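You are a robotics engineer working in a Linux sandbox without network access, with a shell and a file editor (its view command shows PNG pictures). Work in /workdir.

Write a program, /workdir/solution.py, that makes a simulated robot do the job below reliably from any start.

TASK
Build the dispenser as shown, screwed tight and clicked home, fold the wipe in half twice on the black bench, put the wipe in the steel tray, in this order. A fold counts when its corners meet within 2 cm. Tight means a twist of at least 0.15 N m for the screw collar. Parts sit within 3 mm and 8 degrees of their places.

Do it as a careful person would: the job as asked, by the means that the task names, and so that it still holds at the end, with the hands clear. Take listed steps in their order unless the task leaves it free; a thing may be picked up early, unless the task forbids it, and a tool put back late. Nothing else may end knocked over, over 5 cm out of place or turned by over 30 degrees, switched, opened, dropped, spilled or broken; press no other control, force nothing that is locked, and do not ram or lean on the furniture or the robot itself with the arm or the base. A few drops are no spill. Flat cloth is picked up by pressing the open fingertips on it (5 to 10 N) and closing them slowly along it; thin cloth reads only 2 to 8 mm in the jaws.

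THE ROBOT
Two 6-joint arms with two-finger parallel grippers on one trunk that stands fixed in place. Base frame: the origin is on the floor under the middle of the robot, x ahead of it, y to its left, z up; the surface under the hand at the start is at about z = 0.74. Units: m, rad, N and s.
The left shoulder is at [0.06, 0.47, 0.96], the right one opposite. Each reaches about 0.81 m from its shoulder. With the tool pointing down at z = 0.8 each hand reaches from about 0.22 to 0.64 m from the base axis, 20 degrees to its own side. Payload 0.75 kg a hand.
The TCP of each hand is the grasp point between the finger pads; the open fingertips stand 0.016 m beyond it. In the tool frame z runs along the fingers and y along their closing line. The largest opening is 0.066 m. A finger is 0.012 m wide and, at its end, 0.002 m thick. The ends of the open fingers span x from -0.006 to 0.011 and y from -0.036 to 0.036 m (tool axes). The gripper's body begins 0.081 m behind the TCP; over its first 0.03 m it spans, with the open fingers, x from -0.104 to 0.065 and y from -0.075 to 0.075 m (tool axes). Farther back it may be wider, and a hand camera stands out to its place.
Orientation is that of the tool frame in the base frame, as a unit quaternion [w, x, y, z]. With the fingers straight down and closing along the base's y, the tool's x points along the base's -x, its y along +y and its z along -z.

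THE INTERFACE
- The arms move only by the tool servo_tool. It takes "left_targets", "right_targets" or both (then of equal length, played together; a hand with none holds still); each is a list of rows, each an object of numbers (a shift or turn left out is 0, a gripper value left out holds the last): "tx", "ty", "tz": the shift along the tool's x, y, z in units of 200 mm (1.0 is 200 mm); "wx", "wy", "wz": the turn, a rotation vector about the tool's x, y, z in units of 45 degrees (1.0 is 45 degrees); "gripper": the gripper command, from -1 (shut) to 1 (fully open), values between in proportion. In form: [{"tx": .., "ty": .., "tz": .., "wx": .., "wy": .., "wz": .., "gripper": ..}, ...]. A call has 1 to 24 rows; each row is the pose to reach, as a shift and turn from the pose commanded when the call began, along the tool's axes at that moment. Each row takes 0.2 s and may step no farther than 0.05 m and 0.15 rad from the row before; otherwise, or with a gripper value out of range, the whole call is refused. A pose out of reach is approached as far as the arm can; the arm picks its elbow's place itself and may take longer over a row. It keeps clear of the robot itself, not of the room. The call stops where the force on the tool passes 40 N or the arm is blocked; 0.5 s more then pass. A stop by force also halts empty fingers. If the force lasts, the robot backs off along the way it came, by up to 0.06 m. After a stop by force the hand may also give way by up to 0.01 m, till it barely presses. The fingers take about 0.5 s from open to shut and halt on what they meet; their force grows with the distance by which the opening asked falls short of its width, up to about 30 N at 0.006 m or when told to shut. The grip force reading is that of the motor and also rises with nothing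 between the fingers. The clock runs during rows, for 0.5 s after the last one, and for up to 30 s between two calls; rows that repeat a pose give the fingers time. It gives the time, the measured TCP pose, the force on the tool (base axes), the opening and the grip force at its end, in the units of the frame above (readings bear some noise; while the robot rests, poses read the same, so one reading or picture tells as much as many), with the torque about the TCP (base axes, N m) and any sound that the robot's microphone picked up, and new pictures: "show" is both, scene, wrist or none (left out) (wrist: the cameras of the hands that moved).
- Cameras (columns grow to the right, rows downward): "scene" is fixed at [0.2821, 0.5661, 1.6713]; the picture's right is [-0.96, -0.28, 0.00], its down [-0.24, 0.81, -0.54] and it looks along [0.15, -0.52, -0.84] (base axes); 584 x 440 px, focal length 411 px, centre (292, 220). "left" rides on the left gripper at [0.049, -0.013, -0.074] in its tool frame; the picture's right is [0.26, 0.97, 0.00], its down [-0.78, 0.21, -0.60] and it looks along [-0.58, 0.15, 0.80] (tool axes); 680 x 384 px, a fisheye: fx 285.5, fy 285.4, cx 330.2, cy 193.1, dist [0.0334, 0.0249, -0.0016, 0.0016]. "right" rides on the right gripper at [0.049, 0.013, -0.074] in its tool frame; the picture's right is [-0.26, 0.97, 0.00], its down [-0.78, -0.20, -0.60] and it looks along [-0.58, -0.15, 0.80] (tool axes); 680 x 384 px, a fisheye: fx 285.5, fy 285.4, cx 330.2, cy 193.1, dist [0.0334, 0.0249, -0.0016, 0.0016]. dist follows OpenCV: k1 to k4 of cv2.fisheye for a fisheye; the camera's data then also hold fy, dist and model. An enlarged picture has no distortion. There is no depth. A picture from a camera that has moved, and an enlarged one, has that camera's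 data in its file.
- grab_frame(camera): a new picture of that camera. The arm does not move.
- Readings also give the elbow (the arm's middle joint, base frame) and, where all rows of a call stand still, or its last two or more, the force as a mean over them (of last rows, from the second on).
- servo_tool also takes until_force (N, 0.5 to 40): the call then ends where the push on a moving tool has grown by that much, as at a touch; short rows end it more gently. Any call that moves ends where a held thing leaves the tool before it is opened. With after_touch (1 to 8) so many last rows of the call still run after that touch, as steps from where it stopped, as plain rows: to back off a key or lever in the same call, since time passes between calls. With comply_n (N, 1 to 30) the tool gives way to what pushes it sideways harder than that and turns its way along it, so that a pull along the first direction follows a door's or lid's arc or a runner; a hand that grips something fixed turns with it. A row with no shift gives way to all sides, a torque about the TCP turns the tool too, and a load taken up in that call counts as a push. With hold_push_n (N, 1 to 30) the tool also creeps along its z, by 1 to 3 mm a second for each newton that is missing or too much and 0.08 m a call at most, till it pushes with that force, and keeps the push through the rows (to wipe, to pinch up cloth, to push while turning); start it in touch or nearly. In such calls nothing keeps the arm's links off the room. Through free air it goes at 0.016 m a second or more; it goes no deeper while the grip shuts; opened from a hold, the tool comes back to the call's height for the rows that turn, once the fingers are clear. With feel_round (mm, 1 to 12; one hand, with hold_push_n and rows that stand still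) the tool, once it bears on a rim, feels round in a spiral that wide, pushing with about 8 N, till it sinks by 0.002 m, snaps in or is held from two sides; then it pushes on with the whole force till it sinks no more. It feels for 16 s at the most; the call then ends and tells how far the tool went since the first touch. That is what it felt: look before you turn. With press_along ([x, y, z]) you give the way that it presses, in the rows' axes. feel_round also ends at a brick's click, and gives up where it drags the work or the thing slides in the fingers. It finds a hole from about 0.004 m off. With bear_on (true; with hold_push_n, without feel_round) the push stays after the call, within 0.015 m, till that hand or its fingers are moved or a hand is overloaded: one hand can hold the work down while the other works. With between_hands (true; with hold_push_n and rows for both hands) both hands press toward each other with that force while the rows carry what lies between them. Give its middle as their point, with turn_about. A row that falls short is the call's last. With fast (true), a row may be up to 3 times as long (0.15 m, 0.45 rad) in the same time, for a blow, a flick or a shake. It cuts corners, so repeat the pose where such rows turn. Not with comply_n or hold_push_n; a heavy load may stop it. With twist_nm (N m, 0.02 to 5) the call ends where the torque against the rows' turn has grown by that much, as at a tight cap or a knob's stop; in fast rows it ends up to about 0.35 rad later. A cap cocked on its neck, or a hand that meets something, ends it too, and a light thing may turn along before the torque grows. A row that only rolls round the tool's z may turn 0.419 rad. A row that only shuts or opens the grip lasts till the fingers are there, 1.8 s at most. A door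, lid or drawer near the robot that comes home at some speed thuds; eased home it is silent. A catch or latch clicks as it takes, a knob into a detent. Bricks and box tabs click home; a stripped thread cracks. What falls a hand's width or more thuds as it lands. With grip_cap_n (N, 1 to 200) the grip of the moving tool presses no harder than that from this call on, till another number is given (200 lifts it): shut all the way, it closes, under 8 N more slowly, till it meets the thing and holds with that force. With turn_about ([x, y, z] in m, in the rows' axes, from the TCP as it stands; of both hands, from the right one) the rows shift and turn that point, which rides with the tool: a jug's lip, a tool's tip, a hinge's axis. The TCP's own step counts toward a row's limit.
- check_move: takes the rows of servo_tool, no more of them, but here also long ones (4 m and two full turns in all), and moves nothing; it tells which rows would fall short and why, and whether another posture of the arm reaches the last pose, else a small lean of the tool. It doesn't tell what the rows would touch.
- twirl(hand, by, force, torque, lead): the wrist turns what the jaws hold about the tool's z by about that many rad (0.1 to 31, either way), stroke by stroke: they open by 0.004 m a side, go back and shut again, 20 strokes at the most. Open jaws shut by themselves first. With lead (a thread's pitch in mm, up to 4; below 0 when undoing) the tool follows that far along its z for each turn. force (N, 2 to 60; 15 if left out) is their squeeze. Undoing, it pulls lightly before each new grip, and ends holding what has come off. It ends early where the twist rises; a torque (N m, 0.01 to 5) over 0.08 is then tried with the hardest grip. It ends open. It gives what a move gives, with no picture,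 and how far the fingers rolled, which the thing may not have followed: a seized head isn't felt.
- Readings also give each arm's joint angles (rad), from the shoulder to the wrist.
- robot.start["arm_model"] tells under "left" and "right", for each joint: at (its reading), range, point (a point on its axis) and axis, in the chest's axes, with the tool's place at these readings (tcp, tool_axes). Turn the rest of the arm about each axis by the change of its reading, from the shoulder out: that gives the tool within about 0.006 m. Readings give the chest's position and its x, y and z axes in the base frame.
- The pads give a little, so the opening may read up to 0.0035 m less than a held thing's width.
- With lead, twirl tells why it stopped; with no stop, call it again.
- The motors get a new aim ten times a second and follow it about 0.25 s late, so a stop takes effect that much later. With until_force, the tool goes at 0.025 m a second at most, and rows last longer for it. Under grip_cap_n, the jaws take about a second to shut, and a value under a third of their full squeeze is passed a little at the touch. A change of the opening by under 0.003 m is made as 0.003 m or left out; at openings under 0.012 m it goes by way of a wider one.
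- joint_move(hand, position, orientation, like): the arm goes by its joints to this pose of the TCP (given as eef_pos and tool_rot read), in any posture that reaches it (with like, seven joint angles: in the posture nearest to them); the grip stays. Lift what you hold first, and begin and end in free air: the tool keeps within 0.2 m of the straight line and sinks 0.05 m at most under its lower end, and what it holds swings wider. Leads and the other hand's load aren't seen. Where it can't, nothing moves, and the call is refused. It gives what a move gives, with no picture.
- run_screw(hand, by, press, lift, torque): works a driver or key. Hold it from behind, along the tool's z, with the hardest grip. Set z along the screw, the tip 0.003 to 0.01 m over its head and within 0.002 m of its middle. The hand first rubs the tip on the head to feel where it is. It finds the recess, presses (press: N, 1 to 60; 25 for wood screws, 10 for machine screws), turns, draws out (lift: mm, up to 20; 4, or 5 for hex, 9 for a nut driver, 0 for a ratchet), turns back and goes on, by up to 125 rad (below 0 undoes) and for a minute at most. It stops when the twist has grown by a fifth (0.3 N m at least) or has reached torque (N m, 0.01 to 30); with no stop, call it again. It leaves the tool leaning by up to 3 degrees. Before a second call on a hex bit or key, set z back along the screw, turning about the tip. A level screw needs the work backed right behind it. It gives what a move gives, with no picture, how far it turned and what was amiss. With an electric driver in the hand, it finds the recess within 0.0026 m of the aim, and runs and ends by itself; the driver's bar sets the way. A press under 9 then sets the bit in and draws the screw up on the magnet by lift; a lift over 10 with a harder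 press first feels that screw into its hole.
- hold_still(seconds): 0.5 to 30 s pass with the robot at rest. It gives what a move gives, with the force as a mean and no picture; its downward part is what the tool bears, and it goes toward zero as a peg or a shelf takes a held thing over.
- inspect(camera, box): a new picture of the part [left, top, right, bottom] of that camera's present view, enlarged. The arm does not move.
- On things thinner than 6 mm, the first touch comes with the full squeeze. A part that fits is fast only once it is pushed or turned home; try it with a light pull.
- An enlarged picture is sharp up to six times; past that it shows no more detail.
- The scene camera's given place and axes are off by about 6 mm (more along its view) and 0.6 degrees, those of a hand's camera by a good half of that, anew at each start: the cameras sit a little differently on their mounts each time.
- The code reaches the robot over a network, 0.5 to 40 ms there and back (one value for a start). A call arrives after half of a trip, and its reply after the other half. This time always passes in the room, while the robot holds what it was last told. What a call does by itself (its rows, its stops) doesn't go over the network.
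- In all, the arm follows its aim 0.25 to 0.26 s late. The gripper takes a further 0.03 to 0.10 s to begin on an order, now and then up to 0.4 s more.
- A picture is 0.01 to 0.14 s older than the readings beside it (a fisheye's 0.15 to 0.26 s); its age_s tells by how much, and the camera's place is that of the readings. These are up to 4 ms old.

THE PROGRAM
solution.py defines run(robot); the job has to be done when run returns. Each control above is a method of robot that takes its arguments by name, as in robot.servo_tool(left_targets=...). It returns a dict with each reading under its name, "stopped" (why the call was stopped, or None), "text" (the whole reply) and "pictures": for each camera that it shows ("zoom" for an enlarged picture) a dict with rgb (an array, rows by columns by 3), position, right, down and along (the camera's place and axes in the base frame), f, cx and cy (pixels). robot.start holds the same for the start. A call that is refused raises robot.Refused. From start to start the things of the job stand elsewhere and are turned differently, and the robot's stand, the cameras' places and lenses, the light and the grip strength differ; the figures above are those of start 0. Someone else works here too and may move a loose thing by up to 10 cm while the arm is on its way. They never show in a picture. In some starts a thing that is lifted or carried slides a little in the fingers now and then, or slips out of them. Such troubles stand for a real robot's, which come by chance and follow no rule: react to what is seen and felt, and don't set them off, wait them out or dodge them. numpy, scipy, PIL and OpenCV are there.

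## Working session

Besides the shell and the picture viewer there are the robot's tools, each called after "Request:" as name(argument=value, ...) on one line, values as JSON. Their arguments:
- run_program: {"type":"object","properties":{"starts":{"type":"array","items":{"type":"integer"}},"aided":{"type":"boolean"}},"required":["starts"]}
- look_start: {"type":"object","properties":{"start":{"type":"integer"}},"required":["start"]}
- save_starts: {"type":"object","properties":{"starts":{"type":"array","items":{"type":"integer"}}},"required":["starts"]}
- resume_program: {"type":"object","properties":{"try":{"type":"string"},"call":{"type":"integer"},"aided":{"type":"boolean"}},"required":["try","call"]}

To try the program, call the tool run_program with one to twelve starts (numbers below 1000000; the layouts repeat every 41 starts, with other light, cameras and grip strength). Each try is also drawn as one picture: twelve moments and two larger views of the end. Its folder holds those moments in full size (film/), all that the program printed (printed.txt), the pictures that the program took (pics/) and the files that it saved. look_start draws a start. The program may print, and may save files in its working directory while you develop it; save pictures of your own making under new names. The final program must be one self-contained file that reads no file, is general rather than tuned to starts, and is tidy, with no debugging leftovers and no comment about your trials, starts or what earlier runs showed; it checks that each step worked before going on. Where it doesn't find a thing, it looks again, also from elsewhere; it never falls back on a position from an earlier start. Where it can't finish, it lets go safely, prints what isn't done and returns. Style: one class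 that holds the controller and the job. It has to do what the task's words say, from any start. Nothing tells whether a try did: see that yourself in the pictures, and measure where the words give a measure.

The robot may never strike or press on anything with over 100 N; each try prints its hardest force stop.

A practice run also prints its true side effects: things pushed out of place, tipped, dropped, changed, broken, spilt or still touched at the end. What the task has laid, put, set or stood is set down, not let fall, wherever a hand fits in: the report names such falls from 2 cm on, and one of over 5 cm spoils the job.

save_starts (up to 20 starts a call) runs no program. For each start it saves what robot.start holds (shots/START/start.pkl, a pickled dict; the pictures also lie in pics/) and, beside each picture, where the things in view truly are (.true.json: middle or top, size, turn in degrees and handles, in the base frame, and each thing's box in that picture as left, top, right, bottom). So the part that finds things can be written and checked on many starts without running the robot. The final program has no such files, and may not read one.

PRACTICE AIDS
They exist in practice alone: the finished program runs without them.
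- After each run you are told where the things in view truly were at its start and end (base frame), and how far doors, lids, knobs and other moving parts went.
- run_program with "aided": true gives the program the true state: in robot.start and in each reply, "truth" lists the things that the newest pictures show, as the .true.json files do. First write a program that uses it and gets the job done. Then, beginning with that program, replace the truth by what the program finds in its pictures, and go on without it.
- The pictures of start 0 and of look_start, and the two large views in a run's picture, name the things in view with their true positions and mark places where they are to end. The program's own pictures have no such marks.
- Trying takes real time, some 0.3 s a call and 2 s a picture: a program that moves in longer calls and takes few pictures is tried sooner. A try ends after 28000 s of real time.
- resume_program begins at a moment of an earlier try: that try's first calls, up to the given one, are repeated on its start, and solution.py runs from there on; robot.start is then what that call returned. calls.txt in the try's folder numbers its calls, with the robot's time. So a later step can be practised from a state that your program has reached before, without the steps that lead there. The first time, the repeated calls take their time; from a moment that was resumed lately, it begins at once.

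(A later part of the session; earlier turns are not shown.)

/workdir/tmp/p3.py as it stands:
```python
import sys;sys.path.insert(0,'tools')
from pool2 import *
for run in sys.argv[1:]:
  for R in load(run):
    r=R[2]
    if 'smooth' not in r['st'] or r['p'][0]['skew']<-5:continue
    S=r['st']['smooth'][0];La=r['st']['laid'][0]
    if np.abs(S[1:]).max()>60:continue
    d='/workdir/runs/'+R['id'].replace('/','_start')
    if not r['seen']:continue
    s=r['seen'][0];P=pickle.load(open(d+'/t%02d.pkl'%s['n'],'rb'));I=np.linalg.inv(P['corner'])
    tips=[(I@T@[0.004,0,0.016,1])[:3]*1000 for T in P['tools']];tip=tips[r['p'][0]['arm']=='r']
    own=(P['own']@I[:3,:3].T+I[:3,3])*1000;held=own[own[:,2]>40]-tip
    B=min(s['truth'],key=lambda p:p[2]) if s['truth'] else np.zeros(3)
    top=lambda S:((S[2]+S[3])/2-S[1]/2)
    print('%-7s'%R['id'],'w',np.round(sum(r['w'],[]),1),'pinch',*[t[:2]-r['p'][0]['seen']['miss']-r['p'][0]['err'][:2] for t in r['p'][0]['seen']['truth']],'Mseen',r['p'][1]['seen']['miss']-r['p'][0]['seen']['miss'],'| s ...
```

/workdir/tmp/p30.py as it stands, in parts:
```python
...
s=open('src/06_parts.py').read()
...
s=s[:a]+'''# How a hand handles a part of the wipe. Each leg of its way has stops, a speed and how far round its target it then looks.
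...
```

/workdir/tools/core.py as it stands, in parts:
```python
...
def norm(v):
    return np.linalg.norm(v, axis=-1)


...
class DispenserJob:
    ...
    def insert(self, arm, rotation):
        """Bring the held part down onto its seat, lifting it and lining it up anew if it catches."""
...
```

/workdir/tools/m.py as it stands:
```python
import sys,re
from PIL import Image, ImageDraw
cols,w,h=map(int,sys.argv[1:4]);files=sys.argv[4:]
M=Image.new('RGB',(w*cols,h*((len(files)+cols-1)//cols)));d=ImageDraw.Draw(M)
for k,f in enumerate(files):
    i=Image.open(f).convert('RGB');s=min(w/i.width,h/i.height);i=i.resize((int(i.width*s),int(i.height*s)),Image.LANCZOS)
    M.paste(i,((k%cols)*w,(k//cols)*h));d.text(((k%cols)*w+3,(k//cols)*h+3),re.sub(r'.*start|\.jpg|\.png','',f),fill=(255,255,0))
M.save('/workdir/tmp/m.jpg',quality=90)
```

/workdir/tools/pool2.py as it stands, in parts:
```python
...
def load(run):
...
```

```bash
cd /workdir; python tools/pool2.py 1 038; python tools/pool2.py 2 038; python tmp/p3.py 038; cat > tmp/fin.py <<'EOF'
import sys;sys.path.insert(0,'tools')
from pool2 import *
for run in sys.argv[1:]:
  for R in load(run):
    def f(S):
        P=np.vstack([[0,0,0],S[1:]]);D=P[:,None]-P
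        return ' '.join('(%3d %3d %2d)'%tuple(p) for p in S[1:])+' max %2d/%2d'%(np.linalg.norm(D,axis=2).max(),np.linalg.norm(D[...,:2],axis=2).max())
    a=R[2]['st'].get('found') or R[2]['st'].get('smooth');b=R[3]['st'].get('laid')
    print('%-7s'%R['id'],f(a[-1]) if a else '-','| tray',f(b[-1]) if b else '-', b[-1][0] if b else '')
EOF
python tmp/fin.py 038 037
```

```text
038/2   l  sk -0 ln-0.1 r  sk -0 ln-0.1 w [1.9 2. ] n 2 [ 1. 24.] [  2. -22.] -> [-4.  9.  7.] [11.  2.  1.]
038/4   l  sk -0 ln-0.1 r  sk -0 ln-0.1 w [2.5 2. ] n 2 [ 2. 15.] [ -5. -14.] -> [1. 6. 8.] [11. 15.  1.]
038/5   l  sk -0 ln-0.1 r  sk -0 ln-0.1 w [1.7 2.2] n 2 [-16.  25.] [ -6. -25.] -> [3. 9. 3.] [16.  1.  2.]
038/7   l  sk +0 ln-0.1 r  sk -0 ln-0.1 w [1.9 1.9] n 2 [ 0. 19.] [  0. -18.] -> [8. 2. 4.] [ 9.  9. 11.]
038/8   l  sk -0 ln-0.1 r  sk -6 ln-0.3 w [1.9 1.9] n 4 [-24.  24.] [ 46. -17.] -> [43.  6.  1.] [-48.  25.  18.]
038/9   l  sk -0 ln-0.1 r  sk +0 ln-0.1 w [1.5 1.9] n 2 [30. 14.] [-7.  0.] -> [-12. -18.   7.] [19. 13.  1.]
038/10  l  sk -0 ln-0.1 r  sk -0 ln-0.1 w [2.2 2.2] n 2 [18. 16.] [ 22. -15.] -> [2. 3. 4.] [3. 4. 1.]
038/12  l  sk -0 ln-0.1 r  sk +0 ln-0.1 w [1.8 1.7] n 2 [4. 6.] [40. -3.] -> [12.  9.  1.] [8. 9. 0.]
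038/14  l  sk +0 ln+0.1 r  sk +0 ln-0.1 w [2.1 2.1] n 5 [33. 17.] [-1. -4.] -> [-11. -11.   7.] [-6. 24.  8.]
038/15  l  sk -0 ln-0.1 r  sk -0 ln-0.1 w [1.9 1.9] n 2 [9. 5.] [ 0. -5.] -> [1. 9. 2.] [4. 6. 1.]
038/18  l  sk -0 ln-0.1 r  sk +0 ln-0.1 w [1.7 1.7] n 2 [-25.  12.] [-32. -11.] -> [6. 7. 8.] [14.  3.  1.]
038/47  l  sk +0 ln+0.5 rf sk -0 ln+0.1 w [1.9 1.6] n 2 [5. 0.] [-14.   1.] -> [6. 1. 3.] [12.  8.  1.]
038/2   l  sk +0 ln+0.6 r  sk -0 ln+0.6 w [1.9 1.8] B-tip [-50. -13.] I-tip [-34. -13.] O-tip [-28. -19.] A [ 2. -7.]
038/4   l  sk +0 ln+0.5 r  sk -0 ln+0.8 w [2.2 2. ] B-tip [-39. -25.] I-tip [-35. -25.] O-tip [-31. -23.] A [ 2. -2.]
038/5   l  sk -0 ln+0.6 r  sk +0 ln+0.6 w [2.8 2. ] B-tip [-35. -18.] I-tip [-36. -21.] O-tip [-31. -28.] A [ 0. -7.]
038/7   l  sk +0 ln+0.6 r  sk -0 ln+0.6 w [3.  2.7] B-tip [-36. -19.] I-tip [-27. -24.] O-tip [-26. -31.] A [1. 0.]
038/8   r  sk +0 ln+0.6 l  sk -0 ln+0.5 w [1.5 2.2 1.5 8.7 1.9] B-tip [-54. -33.] I-tip [-24. -31.] O-tip [-24. -22.] A [-2. 36.]
038/9   l  sk +0 ln+0.6 r  sk -0 ln+0.6 w [1.9 2.7] B-tip [-10.   8.] I-tip [-26. -20.] O-tip [-24. -25.] A [-23. -15.]
038/10  l  sk -0 ln+0.6 r  sk +0 ln+0.7 w [2.9 2.4] B-tip [-45. -24.] I-tip [-39. -39.] O-tip [-36. -35.] A [-1. -5.]
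038/12  r  sk -0 ln+0.7 l  sk +0 ln+0.6 w [1.9 8.6] B-tip [-47. -38.] I-tip [-41. -23.] O-tip [-21. -24.] A [8. 6.]
038/14  lf sk +0 ln+0.5 r  sk -0 ln+0.7 w [1.8 2.1] B-tip [-29. -28.] I-tip [-16. -13.] O-tip [-30. -15.] A [-19.  21.]
038/15  l  sk -0 ln+0.6 r  sk +0 ln+0.6 w [3.1 1.9] B-tip [-49. -26.] I-tip [-38. -26.] O-tip [-36. -24.] A [ 0. -9.]
038/18  l  sk +0 ln+0.6 r  sk -0 ln+0.8 w [2.3 2.3] B-tip [-57. -20.] I-tip [-51. -28.] O-tip [-52. -37.] A [ 4. -2.]
038/47  r  sk +0 ln+0.7 lf sk -0 ln+0.7 w [1.8 2.9] B-tip [-27.   0.] I-tip [-43.  15.] O-tip [-15.  -2.] A [8. 8.]
038/2   w [1.9 1.8] pinch [ 4.1 14.8] [2.1 2.8] Mseen [-7. -1.] | seen [-7. -3.] B [-5.  1.] held [ 5. -3. -1.] [ 7. -9.  6.] | laid [37.  1. 23.] smooth [18.   0.5  7. ]
038/4   w [2.2 2. ] pinch [15.1 12. ] [0.1 1. ] Mseen [-5.  3.] | seen [ -9. -15.] B [  1. -15.] held [ 5. -4. -1.] [ 17. -14.   2.] | laid [16.5 11.5 27. ] smooth [ 5.  2. 13.]
038/5   w [2.8 2. ] pinch [ 2.8 16.9] [2.8 0.9] Mseen [-3. -5.] | seen [-10.   6.] B [-1.  9.] held [ 7. -6. -2.] [  9. -10.   8.] | laid [11.5  0.5 20. ] smooth [ 1.5 -3.   7.5]
038/7   w [3.  2.7] pinch [ 9.8 10.5] [0.8 1.5] Mseen [-4. -1.] | seen [-9.  4.] B [-8. 11.] held [ 6. -2. -4.] [ 11. -14.   4.] | laid [15.5 -2.5 17. ] smooth [ 9.  -8.5  5. ]
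038/8   w [1.5 2.2 1.5 8.7 1.9] pinch [5.7 1.9] [ 31.7 -14.1] Mseen [-3. 15.] | seen [-8. -3.] B [-6. 24.] held | laid [45.   4.  27.5] smooth [ 31.  -11.5  17. ]
038/9   w [1.9 2.7] pinch [ 9.6 22. ] [-0.4  2. ] Mseen [-6.  2.] | seen [-10.   5.] B [17. 40.] held [ 5.  2. -3.] [10. -7.  4.] | laid [  7.  -16.5  21. ] smooth [ -3.5 -23.    6. ]
038/10  w [2.9 2.4] pinch [6.6 1.1] [ 2.6 -1.9] Mseen [-7.  6.] | seen [  1. -10.] B [  6. -10.] held [ 14. -18.  -1.] [ 17. -15.   5.] | laid [21.   3.5 31. ] smooth [  8.  -10.5   2.5]
038/12  w [1.9 8.6] pinch [-4.1  2.1] [ 5.9 11.1] Mseen [-5.  2.] | seen [  2. -24.] B [  4. -25.] held [ 12. -13.  -9.] [ 12. -10.  -2.] | laid [25.5 21.5 34. ] smooth [12.  11.5 21. ]
038/15  w [3.1 1.9] pinch [8.  2.9] [ 2.  -1.1] Mseen [-5. -1.] | seen [-11. -17.] B [ -3. -16.] held [ 9. -7. -3.] [ 11. -13.   1.] | laid [24.   7.5 26. ] smooth [12.   5.5 11.5]
038/18  w [2.3 2.3] pinch [ 4.9 14.1] [1.9 1.1] Mseen [-2.  1.] | seen [-4. 12.] B [-8. 23.] held [ 8. -6. -2.] [ 11. -13.   4.] | laid [48.5 -1.5 18. ] smooth [  3.5 -11.5   6.5]
038/47  w [1.8 2.9] pinch [0.1 5.8] [-0.9 -0.2] Mseen [ 4. -1.] | seen [-29.  19.] B [ 5. 21.] held [ 4. -3. -2.] [ 6. -3. -2.] | laid [-6.5  1.5  4. ] smooth [-6.   2.5  3. ]
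038/2   (  2  -7  4) ( 16   0 14) ( 22  -6  4) max 23/22 | tray (  5  -6  4) ( 26   6 15) ( 35  -8  3) max 36/35 [-30.  24.   3.]
038/4   (  2  -2  7) (  4   0 14) (  8   2 19) max 20/ 8 | tray ( -2   5  6) (  4   8 13) (  9   9 16) max 20/12 [ 9. -7.  2.]
038/5   (  0  -7  0) ( -1  -3  9) (  4 -10  6) max 12/10 | tray ( -2  -3  1) (  3  14 12) ( 16   1  5) max 20/18 [8. 0. 1.]
038/7   (  1   0  2) (  9  -5  5) ( 10 -12  7) max 17/15 | tray (  0   4  2) ( 13   7  5) ( 15   1  8) max 17/15 [ 14. -19.   2.]
038/8   ( -2  36  2) ( 30   2 16) ( 30  11 20) max 48/46 | tray (  2  40  3) ( 36  10 19) ( 37  19 23) max 48/45 [-18.  -5.   1.]
038/9   (-23 -15  6) (-16 -28 10) (-14 -33  8) max 36/35 | tray (  0  12  3) (  9  -1 10) ( 15  -5  6) max 22/22 [-18.  30.   2.]
038/10  ( -1  -5  2) (  6 -15  2) (  9 -11  5) max 16/16 | tray ( -2   0  4) (  6  -4  7) ( 16  -3 10) max 19/18 [-5.  1.  1.]
038/12  (  8   6  1) (  6  15 27) ( 26  14 16) max 33/29 | tray ( 12   9  1) ( 12  22 29) ( 33  20 20) max 43/38 [-8.  3.  1.]
038/14  (-19  21  9) ( 13  15  2) ( -1  13  3) max 33/32 | tray (-19  25 11) ( 16  24  3) (  4  22  5) max 35/35 [ 13. -16.   1.]
038/15  (  0  -9  2) ( 11   0 12) ( 13   2 13) max 20/17 | tray ( -2  -3  1) ( 13  17 12) ( 16  16 12) max 28/26 [  5. -15.   1.]
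038/18  (  4  -2 11) (  6  -8 13) (  5 -17 11) max 20/17 | tray (  1   4 11) (  7   0 14) ( 12 -12  8) max 19/19 [1. 9. 1.]
038/47  (  8   8  1) (-16  15  2) ( 12  -2  5) max 32/32 | tray ( 14   7  1) ( -9  19  4) ( 13   2  8) max 28/27 [-2. 17.  1.]
037/41  (  1  -3  0) (  2   9 14) ( 10  -7  9) max 18/17 | tray ( -1  -2  1) (  9  12 13) ( 14  -7  7) max 20/19 [-22.  23.   2.]
037/42  - | tray - 
037/44  (  6  -7  5) ( 18 -33 11) ( 30 -41  1) max 50/50 | tray - 
037/46  (  1  -6  2) ( 12 -19  4) ( 14 -17  5) max 22/22 | tray (  1  -1  1) ( 15  -4  5) ( 21  -3  6) max 22/21 [ 15. -16.   1.]
037/49  ( -2 -10  0) ( -8  -2 10) ( -8  -9  9) max 15/12 | tray ( -4  -5  1) ( -5   5 16) (  5  -4  7) max 18/13 [36. 25.  1.]
037/50  ( -1 -14  2) ( -6  -7 11) ( -2  -7 10) max 14/14 | tray ( -2  -7  6) ( -1   4 10) ( 10   3 10) max 16/15 [16.  7.  2.]
037/52  ( 10 -10  2) (-16   3 14) (  1  11 14) max 31/29 | tray (  5  -4  1) (-10  16 12) ( 15  15 13) max 27/25 [-12.  11.   1.]
037/53  ( 41  -6  2) (-14 -31 13) (103  97 18) max 173/173 | tray ( 49 -10  3) ( -9 -30 15) (  5  -9 12) max 62/61 [ 4. 22.  1.]
037/55  ( -6  -4  0) (-19 -11 14) (-23  -5 11) max 26/23 | tray ( -6   0  1) (-21 -10 11) (-22 -10 13) max 27/24 [23. 24.  0.]
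037/57  (  2 -23  8) (-11 -16 14) (  8   1 18) max 26/25 | tray ( 11 -19 12) ( -1 -10 17) ( 12   6 14) max 25/25 [5. 3. 2.]
037/58  (  9 -17  5) (  4 -14  4) (  7 -10 12) max 19/19 | tray (  7 -14  9) (  5  -6  6) ( 18  -9  8) max 21/20 [-8. 35.  3.]
037/60  (  1  -7  0) (-15 -11  6) (-12  -6 13) max 19/18 | tray (  1  -4  0) ( -9  -9 14) (  0  -3 17) max 18/12 [12.  9.  1.]
```

```bash
cd /workdir && cat tmp/e3.sh; bash tmp/e3.sh 038 "PLAN|SEEN 1|STACK 1|AT 1|MISHAP|!!|WIDTHS" 9 8 14 | cut -c1-190
```

```text
r=$1;shift;pat=$1;shift
for s in ${@:-0 3 5 9 18 7 8 10 16 4 15 2}; do echo "== $s"; grep -E "$pat" runs/${r}_start$s/log.txt | cut -d' ' -f3- | sed 's/, / /g' | cut -c1-150; done
== 9
PLAN 1 26.3 l1.7 r0.9 ((526 187 0) (312 -27 0) (414 -129 0) (628 85 0))
SEEN 1 l (0 0) truth (0 1 1) bare 525 blunt 0.8 #2
SEEN 1 r (1 1) truth (2 1 1) bare 527 blunt 1.5 #3
WIDTHS 0.0015 0.0019
SEEN 1 l (10 8) truth (30 14 1) bare 572 blunt 4.4 #4
SEEN 1 r (-11 -1) truth (-7 0 1) bare 521 blunt 2.0 #5
SEEN 1 l (-9 6) truth (13 10 19) (19 8 1) bare 556 blunt 21.9 #6
SEEN 1 r (-8 2) truth (-5 3 1) bare 545 blunt 1.6 #7
AT 1 down l tip (13 19 7) corners (6 8 1) (23 20 0) w 1.5
AT 1 down r tip (16 16 12) corners (10 10 3) (-9 3 1) w 1.9
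STACK 1 laid (0 0 0) (-12 -18 7) max 23
STACK 1 laid (0 0 1) (19 13 1) max 22
STACK 1 found (0 0 0) (-12 -18 7) max 23
STACK 1 found (0 0 1) (19 13 1) max 22
PLAN 2 20.8 l7.1 r11.1 ((418 98 0) (515 -10 0) (403 -111 0) (306 -4 0))
WIDTHS 0.0019 0.0027
PLAN 3 1.8 r0.6 
WIDTHS 0.0019
== 8
PLAN 1 36.1 l2.8 r7.7 ((394 -144 0) (608 70 0) (506 172 0) (292 -42 0))
SEEN 1 l (-1 -1) truth (1 -3 1) bare 536 blunt 1.6 #2
SEEN 1 r (-1 1) truth (-3 2 1) bare 526 blunt 0.9 #3
WIDTHS 0.0019 0.0019
SEEN 1 l (-21 23) truth (-24 24 1) bare 552 blunt 2.4 #4
SEEN 1 r (42 -18) truth (46 -17 1) bare 564 blunt 5.4 #5
SEEN 1 l (-28 25) truth (-31 28 1) bare 558 blunt 2.9 #6
SEEN 1 r (37 -11) truth (68 -3 1) bare 703 blunt 20.6 #7
SEEN 1 l (-28 25) truth (-31 28 1) bare 559 blunt 2.9 #8
SEEN 1 r (35 -6) truth (79 8 1) bare 703 blunt 27.9 #9
SEEN 1 l (-29 25) truth (-33 28 1) bare 564 blunt 3.5 #10
SEEN 1 r (37 -6) truth (76 4 1) bare 703 blunt 25.6 #11
SEEN 1 l (-30 25) truth (-33 28 1) bare 565 blunt 2.9 #12
AT 1 down l tip (15 19 12) corners (-33 28 1) (12 14 14) w 1.5
AT 1 down r tip (15 17 10) corners (73 2 1) (11 12 19) w 1.9
STACK 1 laid (0 0 1) (43 6 1) max 44
STACK 1 laid (0 0 1) (-48 25 18) max 57
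STACK 1 found (0 0 1) (43 6 1) max 44
STACK 1 found (0 0 1) (-48 25 18) max 57
PLAN 9 43.4 l0.5 l0.6 ((370 -133 0) (633 18 0) (560 144 0) (298 -7 0))
PLAN 2 24.7 r10.5 l8.0 ((501 -44 0) (437 86 0) (301 19 0) (365 -111 0))
  !! servo_tool stopped in row 8 (left hand): the held thing left the tool; the commanded pose is now the measured one
  !! servo_tool stopped in row 6 (right hand): the held thing left the tool; the commanded pose is now the measured one
WIDTHS 0.0015 0.0022
MISHAP a corner of the wipe is not where it was
PLAN 9 42.9 l0.5 l0.6 ((370 -133 0) (633 18 0) (560 144 0) (298 -7 0))
PLAN 9 43.6 l0.6 l0.7 ((390 -133 0) (653 18 0) (580 144 0) (318 -7 0))
PLAN 2 20.2 r7.5 l6.9 ((523 -52 0) (454 76 0) (321 4 0) (389 -124 0))
  !! servo_tool stopped in row 11 (right hand): the force on the tool passed its limit at 40 N (the readings are from after the stop); the commanded p
WIDTHS 0.0015 0.0087
WIDTHS 0.0019
PLAN 3 4.8 r0.8 
WIDTHS 0.0087
== 14
PLAN 1 37.7 l3.8 r1.0 ((587 161 0) (372 -53 0) (475 -156 0) (689 58 0))
SEEN 1 l (2 -1) truth (3 -3 1) bare 526 blunt 0.2 #3
SEEN 1 r (0 0) truth (0 2 1) bare 525 blunt 0.8 #4
WIDTHS 0.0021 0.0021
SEEN 1 l (27 -10) truth (33 17 1) bare 627 blunt 17.7 #5
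SEEN 1 r (-1 -6) truth (-1 -4 1) bare 529 blunt 1.6 #6
SEEN 1 l (23 -11) truth (35 7 1) bare 630 blunt 20.9 #7
SEEN 1 r (-4 -4) truth (-5 -1 1) bare 518 blunt 1.0 #8
SEEN 1 l (25 -11) truth (33 12 1) bare 621 blunt 21.2 #9
SEEN 1 r (5 -8) truth (5 -6 1) bare 529 blunt 1.6 #10
SEEN 1 l (15 -10) truth (26 15 1) bare 637 blunt 27.3 #11
SEEN 1 r (4 -13) truth (4 -11 1) bare 521 blunt 2.0 #12
SEEN 1 l (7 22) truth (28 19 1) bare 707 blunt 16.3 #13
SEEN 1 r (4 -13) truth (4 -11 1) bare 533 blunt 1.6 #14
AT 1 down l tip (14 19 13) corners (7 6 17) (26 21 1) w 2.1
AT 1 down r tip (15 17 10) corners (4 12 4) (4 -13 1) w 2.1
STACK 1 laid (0 0 1) (-11 -11 7) max 17
STACK 1 laid (0 0 1) (-6 24 8) max 26
STACK 1 found (0 0 1) (-11 -11 7) max 17
STACK 1 found (0 0 1) (-6 24 8) max 26
PLAN 2 25.6 l10.7 r11.7 ((496 58 0) (594 -49 0) (482 -151 0) (385 -44 0))
  !! servo_tool stopped in row 6 (right hand): the held thing left the tool; the commanded pose is now the measured one
  !! servo_tool stopped in row 5 (right hand): the held thing left the tool; the commanded pose is now the measured one
  !! servo_tool stopped in row 4 (right hand): the held thing left the tool; the commanded pose is now the measured one
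WIDTHS 0.0018 0.0021
PLAN 3 2.3 r0.6 
WIDTHS 0.0018
```

```bash
cd /workdir && ls runs/038_start9 runs/038_start8 | tr '\n' ' '; python tools/m.py 4 400 300 runs/038_start9/t04_*.jpg runs/038_start9/t06_*.jpg runs/038_start9/t08_*.jpg runs/038_start9/t09_*.jpg runs/038_start8/t05_*.jpg runs/038_start8/t07_*.jpg runs/038_start8/t14_*.jpg runs/038_start8/t15_*.jpg runs/038_start14/t05_*.jpg runs/038_start14/t13_*.jpg runs/038_start14/t15_*.jpg runs/038_start14/t16_*.jpg; cat dev/cloth_util.py | head -60
```

```text
runs/038_start8: calls.txt film film.png log.txt pics printed.txt solution.py t00.pkl t00_wipe.jpg t01_found.jpg t02.pkl t02_corner.jpg t03.pkl t03_corner.jpg t04.pkl t04_corner.jpg t05.pkl t05_corner.jpg t06.pkl t06_corner.jpg t07.pkl t07_corner.jpg t08.pkl t08_corner.jpg t09.pkl t09_corner.jpg t10.pkl t10_corner.jpg t11.pkl t11_corner.jpg t12.pkl t12_corner.jpg t13.pkl t13_corner.jpg t14_down.jpg t15_laid.jpg t16.pkl t16_wipe.jpg t17_found.jpg t18_slid.jpg t19.pkl t19_wipe.jpg t20.pkl t20_wipe.jpg t21_found.jpg t22.pkl t22_corner.jpg t23.pkl t23_corner.jpg t24.pkl t24_corner.jpg t25.pkl t25_corner.jpg t26.pkl t26_wipe.jpg t27_found.jpg t28_slid.jpg t29.pkl t29_wipe.jpg t30_found.jpg t31_slid.jpg t32.pkl t32_wipe.jpg t33_found.jpg t34.pkl t34_corner.jpg t35.pkl t35_corner.jpg t36.pkl t36_corner.jpg t37.pkl t37_corner.jpg t38_down.jpg t39_laid.jpg t40_smooth.jpg t41.pkl t41_wipe.jpg t42_found.jpg t43.pkl t43_wipe.jpg t44.pkl t44_corner.jpg t45_down.jpg t46_laid.jpg t47.pkl t47_tray.jpg t48_end.jpg  runs/038_start9: calls.txt film film.png log.txt pics printed.txt solution.py t00.pkl t00_wipe.jpg t01_found.jpg t02.pkl t02_corner.jpg t03.pkl t03_corner.jpg t04.pkl t04_corner.jpg t05.pkl t05_corner.jpg t06.pkl t06_corner.jpg t07.pkl t07_corner.jpg t08_down.jpg t09_laid.jpg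 t10.pkl t10_wipe.jpg t11_found.jpg t12.pkl t12_corner.jpg t13.pkl t13_corner.jpg t14.pkl t14_corner.jpg t15_down.jpg t16_laid.jpg t17_smooth.jpg t18.pkl t18_wipe.jpg t19_found.jpg t20.pkl t20_wipe.jpg t21.pkl t21_corner.jpg t22_down.jpg t23_laid.jpg t24.pkl t24_tray.jpg t25_end.jpg class Cloth(Dev):
    def shot(self,tag,c=None,size=0.2):
        c=self.wc if c is None else c
        w=self.snap(tag,np.array(c),size).get('wipe')
        if w:self.wc=np.array(w['centre']);self.own=np.array(w['own_corners']);self.note('WIPE',tag,(self.own*1000-[0,0,740]).round().astype(int).tolist(),w['top_z'],w['lies_open'],{k:v for k,v in w.items() if k not in('name','centre','corners','top_z','own_corners','lies_open','box')},'#%d'%(self.n-1))
        return self.own
    def hand(self,arm,tag):
        self.calls+=1;u=self.project(self.imagine(arm,self.tool(arm)),apply(self.tool(arm),TIP))
        r=self.robot.inspect(camera=arm.name,box=[float(x) for x in(u[0]-150,max(0,u[1]-125),u[0]+150,min(384,u[1]+100))])
        cv2.imwrite('t%02d_%s.jpg'%(self.n,tag),r['pictures']['zoom']['rgb'][...,::-1]);self.n+=1
        for w in r.get('truth',[]):
            if w['name']=='wipe':self.wc=np.array(w['centre']);self.own=np.array(w['own_corners']);self.note('WIPE',tag,(self.own*1000-[0,0,740]).round().astype(int).tolist(),w['top_z'],w['lies_open'],'#%d'%(self.n-1))
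    def mm(self,p):return ((np.array(p)-self.gauge)*1000-[0,0,740]).round().astype(int).tolist()
    def begin(self):
        w=[t for t in self.robot.start['truth'] if t['name']=='wipe'][0];self.wc=np.array(w['centre']);own=self.own=np.array(w['own_corners'])
        c=CACHE.get(tuple(np.round(self.scene0['position'],3).tolist()))
        if c:
            self.layout=c['start']
            for arm,v in zip(self.arms,c['arms']):arm.errors,arm.sag,arm.play=map(np.array,v);arm.unsure=True
            for k,T in c['places'].items():self.set_place(k,np.array(T),FORMS[k.split()[0]])
            self.park(self.right);self.park(self.left)
        else:self.layout=-1;self.survey();self.save('survey')
        self.wipe=np.array([self.places[f'corner {i}'].pose[:3,3] for i in range(4)]);self.wipe[:,2]=BENCH
        self.gauge=(self.wipe.mean(0)-own.mean(0))*[1,1,0];self.note('GAUGE',self.gauge)
    def probe(self,name,tag,arms=()):
        if name!='wipe':return Dev.probe(self,name,tag)
        self.note('TIPS',tag,self.mm([apply(self.tool(a),TIP) for a in self.arms]),'WIDTH',*[round(a.width*1000,1) and '%.1f'%(a.width*1000) for a in self.arms])
        if tag in('set','shut'):return
        for a in arms:self.hand(a,tag)
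        if not arms:self.shot(tag,self.wc,0.17)
    def show_cloth(self,tag,views,centre,reach,cell,points,corner=None):
        counts=np.full(2,4*int(reach/cell/2));origin=centre[:2]-(counts-1)*cell/2
        m=np.zeros(counts,np.uint8);m[tuple(np.round((points[:,:2]-origin)/cell).astype(int).T)]=1
        ims=[]
        for v in views:
            im,w=self.chart(v,origin,cell,counts,BENCH+0.003);im=(im*np.where(w>0,1,0.4)[...,None]).clip(0,255).astype(np.uint8)[...,::-1].copy()
            cv2.drawContours(im,cv2.findContours(m,cv2.RETR_LIST,cv2.CHAIN_APPROX_NONE)[0],-1,(0,0,255),1);ims.append(im[::-1,::-1])
        cv2.imwrite('t%02d_%s.jpg'%(self.n,tag),np.hstack(ims))
        pickle.dump(dict(views=[{**vars(v),'arm':v.arm.name,'smooth':None,'rgb':cv2.imencode('.jpg',(v.rgb/v.arm.balance).round().clip(0,255).astype(np.uint8),[1,96])[1]} for v in views],centre=centre,reach=reach,cell=cell,corner=corner,own=self.own+self.gauge,phase=self.phase,tools=[self.tool(a) for a in self.arms],widths=[a.width for a in self.arms],balance=[v.arm.balance for v in views]),open('t%02d.pkl'%self.n,'wb'));self.n+=1
def run(robot):
    j=Cloth(robot)
    try:main(j,robot)
    except Exception:j.note(traceback.format_exc());print(traceback.format_exc()[-200:])
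```

View /workdir/tmp/m.jpg

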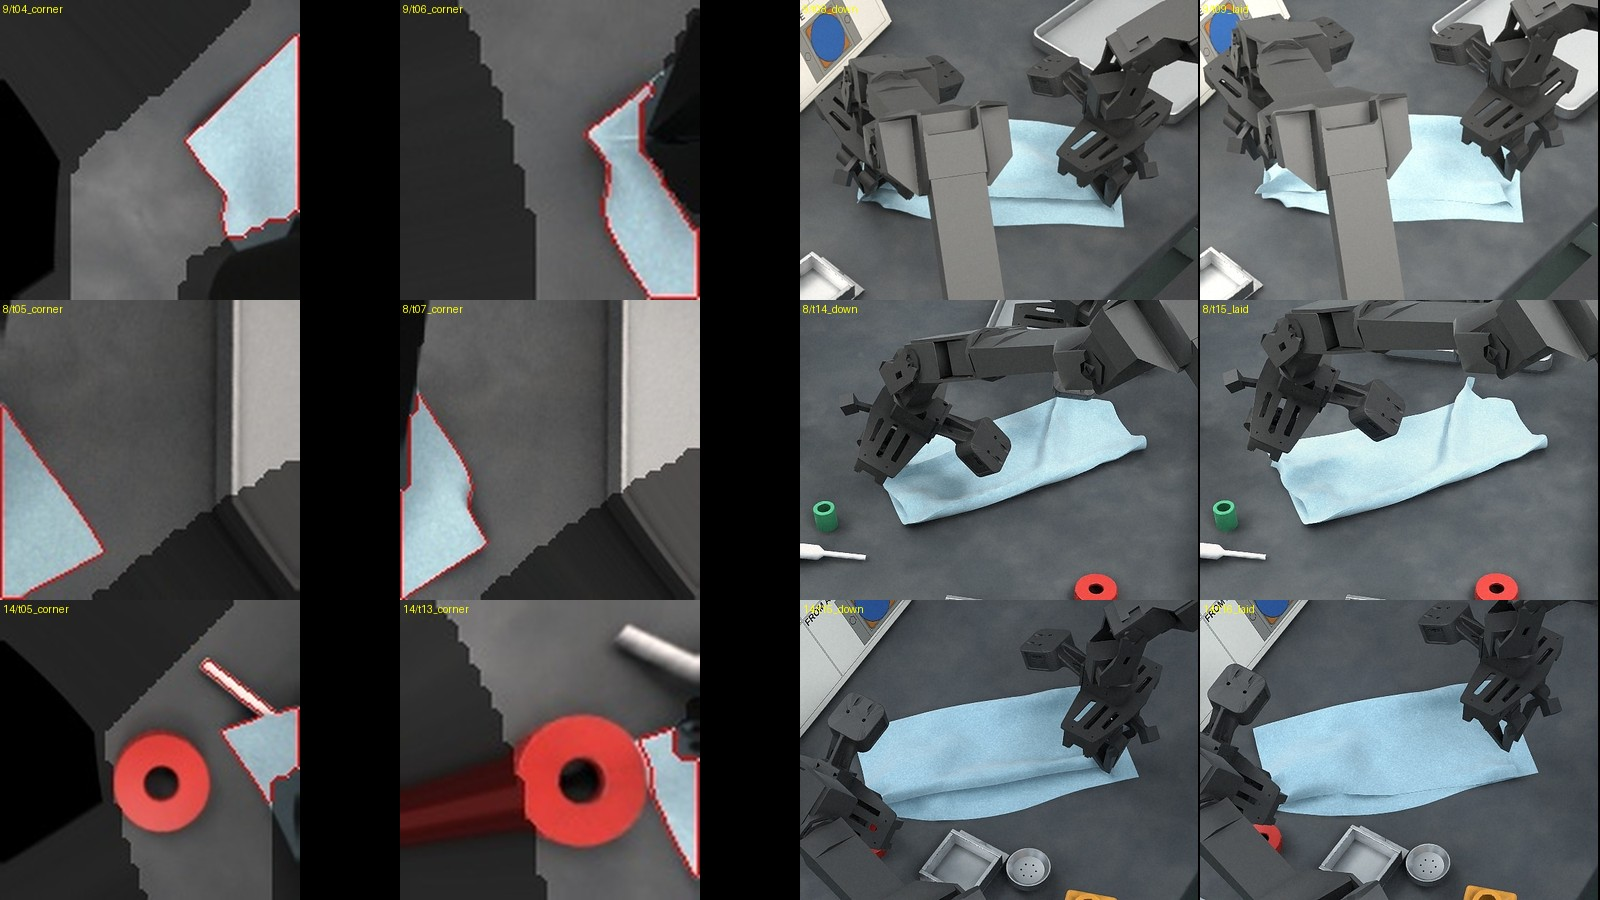

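```bash
cd /workdir && cat > tmp/land.py <<'EOF'
import sys;sys.path.insert(0,'tools')
from pool2 import *
for run in sys.argv[1:]:
  for R in load(run):
    r=R[1]
    if len(r['seen'])<2:continue
    L=open('runs/%s_start%s/log.txt'%tuple(R['id'].split('/'))).read().split('\n')
    g=lambda k:[list(map(int,m)) for m in re.findall(r'bend (\d+) (\d+) yaw (-?\d+) (-?\d+) (-?\d+)',[l for l in L if 'stances '+k in l][0])]
    h,l=g('hang'),g('land')
    p=[x for x in L if 'PLAN 1' in x][0].split('((')[1].split(')')[:2]
    print('%-7s'%R['id'],' '.join('%s%+.1f%s'%(q['arm'],q['lean'],'f' if q['flip'] else 's' if abs(q['skew'])>2 else ' ') for q in r['p'][:2]),np.round(r['w'][0],1),'hang',' '.join('%4d %4d'%tuple(x[3:]) for x in h),' land',' '.join('%4d %4d'%tuple(x[3:]) for x in l),' ->',' '.join('(%3d %3d)'%tuple(x['truth'][0][:2]) for x in r['seen'][:2] if x['truth']),p[0][:-2],p[1][:-2])
EOF
python tmp/land.py 036 037 038
```

```text
036/0   l-0.1  r-0.1  [1.8 1.8] hang   32   11    0   21  land   85   21   11   11  -> ( 15   2) ( -4  -1) 525 145  (311 -69
036/1   l-0.1  r-0.1  [1.8 1.8] hang  -52   30   59   17  land    8   13   87   -1  -> ( 32   4) ( 12  -4) 306 -18  (569 -170
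036/2   l-0.1  r-0.1  [2.2 2.1] hang   53   11  -21   21  land  106   21   11   11  -> ( 35   9) ( 22  -5) 566 131  (351 -84
036/3   l-0.1  r-0.1  [2.2 1.8] hang   42   21    0   21  land   85   21   11   11  -> ( 30  -5) ( 21   6) 524 129  (310 -85
036/8   l-0.5s r-0.2s [2.5 1.2] hang   59   17  -39   23  land  100    6    7   13  -> ( 34 -33) (-25  40) 573 138  (310 -13
036/11  l+0.0  r-0.1  [1.8 2. ] hang  -55   84   46   10  land    2   33   80   12  -> ( 22   7) ( 51   2) 322 -122  (584 -274
036/12  l-0.1  r-0.3s [1.1 2.2] hang -106   21    0   21  land  -11   11  -11   11  -> (-16  40) ( 55 -32) 396 -129  (611 86
036/13  l+0.2  r-0.1  [1.9 1.5] hang   26   40   -4   14  land   80   10   -4   14  -> ( -5  12) (  6 -10) 484 69  (405 -223
036/14  l+0.1  r-0.1  [2.1 1.8] hang   53   11  -11   32  land  106    0   11   11  -> ( 35  68) ( -5 -22) 587 141  (372 -73
036/16  l-0.1  r-0.1  [2. 2.] hang   59   17  -31   35  land  100    6    7   13  -> (  6   9) (-10  -7) 571 141  (308 -10
036/19  l+0.0  r-0.1  [1.9 2.2] hang   53   11    0   21  land  106   21   11   11  -> (  1   6) ( -8  -6) 564 127  (350 -87
036/47  l+0.5  r+0.1f [1.9 2.1] hang  -55   84   41  -11  land   -3   54   69  -29  -> (-26  23) (  1 -21) 348 -121  (610 -273
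037/41  l-0.1  r-0.1  [2.2 1.6] hang   32   11    0   21  land   85   21   11   11  -> (  1  14) (  3 -13) 526 145  (312 -69
037/44  l-0.1  r-0.1  [2.2 1.9] hang   32   11    0   21  land   74   11   11   11  -> ( -2  15) (  1 -14) 524 150  (309 -65
037/46  l-0.1  r-0.1  [1.8 1.6] hang   21   21    0   42  land   64    0   11   11  -> (  8  16) (  8 -16) 528 189  (313 -25
037/49  l-0.4s r-0.3s [2.4 2.1] hang   59   17  -39   23  land  100    6    7   13  -> ( 64  25) (  5   3) 572 138  (310 -13
037/50  l-0.1  r-0.1  [2.2 2. ] hang   32   11  -11   32  land   74   11   11   11  -> ( 70  31) ( 13  -2) 526 187  (311 -27
037/52  l+0.1  r-0.1  [1.9 2.1] hang  -63   71   33    2  land   -5   20   67    4  -> ( 14   9) ( 29  -7) 302 -122  (564 -273
037/53  l-0.1  r-0.3s [0.9 2.6] hang -106   21    0   21  land    0   21  -11   11  -> ( -7  29) ( 87  -8) 396 -129  (610 86
037/55  l+0.1  r-0.1  [2.1 1.8] hang   53   11  -11   32  land  106    0   11   11  -> (  9   6) (  4  -5) 586 142  (372 -73
037/57  l-0.1  r-0.1  [2.2 1.5] hang   32   11    0   21  land   85   21   11   11  -> ( 66  20) ( 15   2) 525 152  (311 -62
037/58  l-0.1  r-0.1  [2.1 1.5] hang   59   17  -18   28  land  113   14    7   13  -> ( 13   5) ( 12  -5) 571 115  (308 -36
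037/60  l+0.0  r-0.1  [2. 2.] hang   53   11  -11   32  land   95   11    0   21  -> (  6   9) (-15  -7) 563 147  (349 -67
038/2   l-0.1  r-0.1  [1.9 2. ] hang   53   11  -11   32  land   95   11   11   11  -> (  1  24) (  2 -22) 566 151  (351 -64
038/4   l-0.1  r-0.1  [2.5 2. ] hang   46   10  -31   35  land   87   -1    7   13  -> (  2  15) ( -5 -14) 569 161  (307 9
038/5   l-0.1  r-0.1  [1.7 2.2] hang   46   10  -31   35  land   87   -1    7   13  -> (-16  25) ( -6 -25) 570 158  (308 6
038/7   l-0.1  r-0.1  [1.9 1.9] hang   59   17  -18   28  land  100    6    7   13  -> (  0  19) (  0 -18) 559 117  (297 -35
038/8   l-0.1  r-0.3s [1.9 1.9] hang -106   21    0   21  land  -11   11  -11   11  -> (-24  24) ( 46 -17) 394 -144  (608 70
038/9   l-0.1  r-0.1  [1.5 1.9] hang   32   11  -11   32  land   74   11   11   11  -> ( 30  14) ( -7   0) 526 187  (312 -27
038/10  l-0.1  r-0.1  [2.2 2.2] hang   59   17  -39   23  land  100    6    7   13  -> ( 18  16) ( 22 -15) 568 134  (305 -18
038/12  l-0.1  r-0.1  [1.8 1.7] hang -106   21    0   21  land  -11   11   11   11  -> (  4   6) ( 40  -3) 396 -129  (611 86
038/14  l+0.1  r-0.1  [2.1 2.1] hang   53   11    0   42  land  106   21   11   11  -> ( 33  17) ( -1  -4) 587 161  (372 -53
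038/15  l-0.1  r-0.1  [1.9 1.9] hang   59   17  -11   41  land  100    6    7   13  -> (  9   5) (  0  -5) 574 131  (311 -21
038/18  l-0.1  r-0.1  [1.7 1.7] hang   59   17  -31   35  land  100    6    7   13  -> (-25  12) (-32 -11) 571 135  (308 -16
038/47  l+0.5  r+0.1f [1.9 1.6] hang  -35   89   41  -11  land   10   46   69  -29  -> (  5   0) (-14   1) 348 -101  (610 -253
```

```bash
cd /workdir && cat tmp/p3.py; cat > tmp/reg2.py <<'EOF'
import sys;sys.path.insert(0,'tools')
from pool2 import *
for run in sys.argv[1:]:
  for R in load(run):
    r=R[2]
    if 'smooth' not in r['st'] or len(r['at'])<2:continue
    S=r['st']['smooth'][0];Ld=r['st']['laid'][0];at=r['at'][0];tip=at[0]
    P=[np.vstack([s[0],s[0]+s[1:]])-tip*[1,1,0] for s in (Ld,S)]
    f=lambda p:'(%3d %3d %2d)'%tuple(p)
    print('%-7s'%R['id'],r['p'][0]['arm'],'down',*[f(c-tip*[1,1,0]) for c in at[1:]],'| laid',*map(f,P[0][[0,2,3]]),'| sm',*map(f,P[1][[0,2,3]]))
EOF
python tmp/reg2.py 036 037 038
```

```text
import sys;sys.path.insert(0,'tools')
from pool2 import *
for run in sys.argv[1:]:
  for R in load(run):
    r=R[2]
    if 'smooth' not in r['st'] or r['p'][0]['skew']<-5:continue
    S=r['st']['smooth'][0];La=r['st']['laid'][0]
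    if np.abs(S[1:]).max()>60:continue
    d='/workdir/runs/'+R['id'].replace('/','_start')
    if not r['seen']:continue
    s=r['seen'][0];P=pickle.load(open(d+'/t%02d.pkl'%s['n'],'rb'));I=np.linalg.inv(P['corner'])
    tips=[(I@T@[0.004,0,0.016,1])[:3]*1000 for T in P['tools']];tip=tips[r['p'][0]['arm']=='r']
    own=(P['own']@I[:3,:3].T+I[:3,3])*1000;held=own[own[:,2]>40]-tip
    B=min(s['truth'],key=lambda p:p[2]) if s['truth'] else np.zeros(3)
    top=lambda S:((S[2]+S[3])/2-S[1]/2)
    print('%-7s'%R['id'],'w',np.round(sum(r['w'],[]),1),'pinch',*[t[:2]-r['p'][0]['seen']['miss']-r['p'][0]['err'][:2] for t in r['p'][0]['seen']['truth']],'Mseen',r['p'][1]['seen']['miss']-r['p'][0]['seen']['miss'],'| seen',s['miss'],'B',B[:2],'held',*held.round(),'| laid',top(La),'smooth',top(S))
036/0   l down (-32 -21  5) (  9   3 37) (  6   4 45) (-31 -21  1) | laid (-30 -21  1) (-35 -22 21) (-36 -19 19) | sm (-26 -25  1) (-34 -27 14) (-38 -26 14)
036/1   r down (  2   0 27) (-21 -25  2) (-25 -31  1) (  2   0 27) | laid (-26 -31  1) (-12  -4 23) ( 14   1 13) | sm (-21 -29  1) (-14 -10 11) ( 14   2 11)
036/2   l down (-27 -50 18) ( 17  -6 24) (  8  -5 35) (-34 -30  1) | laid (-35 -30  1) (-41 -28 38) (-46 -24 32) | sm (-29 -31  1) (-53 -39 14) (-49 -30  7)
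036/3   l down (-30 -32 13) (  5   2 30) (  0   0 36) (-28 -23  1) | laid (-27 -25  1) (-46 -24 20) (-35 -20 15) | sm (-18 -31  1) (-38 -33 18) (-29 -27 13)
036/11  r down (-27  -5 10) (-13 -18  2) (-16 -34  1) (  0   1 25) | laid (-17 -33  1) (-29  -5 12) (-22  -7 14) | sm (-10 -37  1) (-24 -10  5) (-21 -12  7)
036/13  l down (-21 -27 11) (  5  -1 40) (  0  -5 47) (-22 -24  0) | laid (-21 -25  1) (-34 -31 23) (-29 -33 34) | sm (-14 -31  1) (-31 -45  4) (-30 -47  9)
036/14  l down (-66  23 14) (  2   3 27) (-45 -32  1) | laid (-46 -28  1) ( 64  86  2) (-32  -9 17) | sm (-36 -34  1) ( 65  87  2) (-32 -13 15)
036/16  l down (-28 -31  2) (  5   0 36) (  1   0 45) (-24 -26  0) | laid (-27 -32  1) (-53 -49 13) (-37 -37 37) | sm (-25 -34  1) (-52 -51 15) (-52 -43 13)
036/19  l down (-33 -43 11) (  5  -2 42) (  0  -6 49) (-32 -34  1) | laid (-32 -31  1) (-52 -31 21) (-33 -20 46) | sm (-31 -29  1) (-54 -30  9) (-59 -20  9)
036/47  r down (-41   3 12) ( -7 -29  2) (-21 -37  1) | laid (-16 -41  1) (-38  -2  5) (107  92 27) | sm (-11 -43  1) (-33  -7  5) (108  94 27)
037/41  l down (-42 -28  6) (  3   3 26) (  8   3 34) (-42 -26  1) | laid (-43 -23  1) (-28 -11 25) (-26 -24 26) | sm (-38 -29  1) (-36 -20 15) (-28 -36 10)
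037/44  l down (-46   7  9) (  3   2 24) (  0  -2 35) (-52  13  1) | laid (-52  13  1) ( -9 -13 23) ( 29 -15 26) | sm (-45   6  1) (-27 -27 12) (-15 -35  2)
037/46  l down (-43 -12  5) (  6   3 28) ( -1  -2 37) (-43  -7  1) | laid (-43  -7  1) (-25 -20 25) (-25 -17 23) | sm (-34 -15  1) (-22 -34  5) (-20 -32  6)
037/49  l down (-29 -27  1) ( -7  -5 21) (-10 -10 42) (-27 -18  1) | laid (-29 -18  1) (-26 -14 23) (-30 -25 25) | sm (-24 -18  1) (-32 -20 11) (-32 -27 10)
037/50  l down (-23 -30  8) (  1  -4 39) (  1   1 39) (-20 -21  1) | laid (-24 -16  1) (-25 -20 22) (-15 -13 32) | sm (-18 -21  1) (-24 -28 12) (-20 -28 11)
037/52  r down ( -1  -9 43) (-33 -32  3) (-41 -28  1) ( -4  -4 39) | laid (-41 -31  1) (-50 -28 29) (-25 -22 24) | sm (-36 -36  1) (-52 -33 15) (-35 -25 15)
037/53  r down (-25  -4  1) (  4  10 36) ( 30 -18  3) | laid (-25  -3  1) (-24 -28 29) ( 82  94 21) | sm (-24  -7  1) (-38 -38 14) ( 79  90 19)
037/55  l down (-30 -21  6) (  1   3 39) ( -1   6 44) (-26 -19  1) | laid (-26 -19  1) (-41 -27 18) (-39 -20 17) | sm (-18 -26  1) (-37 -37 15) (-41 -31 12)
037/57  l down (-17 -28 24) (  6   6 36) (  0   3 21) (-31 -14  1) | laid (-34  -3  1) (-28 -17 29) ( -5  -1 18) | sm (-35  -3  1) (-46 -19 15) (-27  -2 19)
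037/58  l down (-21 -33 10) ( -8 -16 17) ( -5 -10 40) (-31 -19  1) | laid (-31 -21  1) (-24 -27 17) (-20 -24 26) | sm (-31 -21  1) (-27 -35  5) (-24 -31 13)
037/60  l down (-26 -26  1) (  6   7 34) ( 15   1 40) (-27 -19  1) | laid (-29 -17  1) (-37 -23 24) (-29 -22 25) | sm (-25 -21  1) (-40 -32  7) (-37 -27 14)
038/2   l down (-54 -11  6) (  3   0 19) (  1  -5 27) (-56  -3  1) | laid (-57  -7  1) (-17  -5 30) (-21 -14 21) | sm (-50 -13  1) (-34 -13 15) (-28 -19  5)
038/4   l down (-41 -24  8) (  1   2 23) (  0   4 39) (-44 -23  1) | laid (-44 -23  1) (-26 -14 32) (-26 -10 31) | sm (-39 -25  1) (-35 -25 15) (-31 -23 20)
038/5   l down (-36 -20  6) (  2   5 28) ( -3  -3 34) (-36 -14  1) | laid (-36 -17  1) (-27 -17 23) (-22 -23 22) | sm (-35 -18  1) (-36 -21 10) (-31 -28  7)
038/7   l down (-40 -15  2) (  1   5 20) (  1  -2 33) (-41 -16  1) | laid (-40 -18  1) (-25 -17 18) (-24 -23 20) | sm (-36 -19  1) (-27 -24  6) (-26 -31  8)
038/8   r down (-53 -32  1) (  1   3 29) (  2   6 26) (-56   5  3) | laid (-54 -31  1) (-10 -13 30) (-11  -5 29) | sm (-54 -33  1) (-24 -31 17) (-24 -22 21)
038/9   l down (-36   0 12) (  2   3 23) ( -1   0 34) (-13  14  0) | laid (-16  12  1) (-19  -9 26) (-21 -14 27) | sm (-10   8  1) (-26 -20 11) (-24 -25  9)
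038/10  l down (-49 -26  6) (  3  -4 37) ( -2  -3 37) (-49 -20  1) | laid (-50 -22  1) (-28 -31 33) (-31 -10 33) | sm (-45 -24  1) (-39 -39  3) (-36 -35  6)
038/12  r down (-52 -36  1) ( 10   4 33) (  6  -3 34) (-47 -35  2) | laid (-56 -36  1) (-33 -12 40) (-21 -12 31) | sm (-47 -38  1) (-41 -23 28) (-21 -24 17)
038/14  l down (-48  -5 11) (-15 -11  2) ( -1   5 42) (-29 -26  1) | laid (-30 -26  1) (-16  -9  9) (-25  -6 29) | sm (-29 -28  1) (-16 -13  3) (-30 -15  4)
038/15  l down (-54 -32  3) (  4   1 24) (  3  -3 31) (-53 -23  1) | laid (-53 -23  1) (-29 -22 27) (-29 -20 28) | sm (-49 -26  1) (-38 -26 13) (-36 -24 14)
038/18  l down (-52 -11 15) (  2   3 28) (  3  -3 37) (-60 -15  1) | laid (-60 -14  1) (-46 -21 21) ( 30  -7 30) | sm (-57 -20  1) (-51 -28 14) (-52 -37 12)
038/47  r down (-42  13  7) (-17   7  2) (-26   0  1) (  3   1 21) | laid (-26   0  1) (-42  14  3) (-15  -3  8) | sm (-27   0  1) (-43  15  3) (-15  -2  6)
```

```bash
cd /workdir && ls -lt --time-style=+%d.%H:%M dev | awk '{print $6,$7,$5}' | tr '\n' ';'; echo; ls runs | cut -d_ -f1 | uniq -c | tr '\n' ' '; ls *.md notes* 2>/dev/null; grep -il -E "middle|drape" dev/cloth*.py
```

```text
  ;25.01:14 plan4.py 1109;25.00:08 cloth19.py 175;25.00:08 full1.py 911;24.23:24 cloth18.py 740;24.23:24 spy2.py 2602;24.23:22 plan3.py 1053;24.22:51 cloth17.py 2565;24.22:19 cloth16.py 2686;24.22:19 cloth_util.py 3578;24.21:41 cloth15.py 3204;24.21:34 plan1.py 481;24.21:12 plan2.py 1249;24.20:20 cloth14.py 4297;24.19:27 cloth13.py 3148;24.18:47 cloth12.py 2903;24.18:02 cloth11.py 2983;24.17:36 cloth10.py 3290;24.17:01 cloth9.py 1405;24.16:40 cloth8.py 3161;24.15:58 cloth7.py 1815;24.15:58 spy.py 1608;24.15:24 cloth6.py 3583;24.14:46 cloth5.py 3533;24.14:46 cache.py 54975;24.13:53 cloth4.py 1329;24.13:28 cloth3.py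 4527;24.12:57 cloth2.py 3058;24.12:17 peck1.py 1295;24.12:07 fine2.py 1005;24.12:01 fine1.py 878;24.11:25 util.py 4024;24.11:25 asm1.py 256;24.10:32 survey0.py 1188;24.10:26 grip1.py 1966;24.10:12 cloth1.py 4303;
      1 001       1 003       3 004       1 005       3 006       1 007       1 008       1 009      12 010       4 011       4 012      12 013       2 014       1 015       2 016       6 017       6 018       6 019       5 020      12 021      12 022      12 023      12 024      12 025      12 026      12 027      12 028      12 029      12 030      12 031      12 032      12 033      12 034      12 035      12 036      12 037      12 038 NOTES.md
dev/cloth4.py
dev/cloth8.py
```

```bash
cd /workdir && python tools/m.py 4 400 300 $(for s in 4 10 15; do ls runs/038_start$s/t*_{down,laid,smooth}.jpg | sort | sed -n '3,5p;7p'; done)
```

```text
(no output)
```

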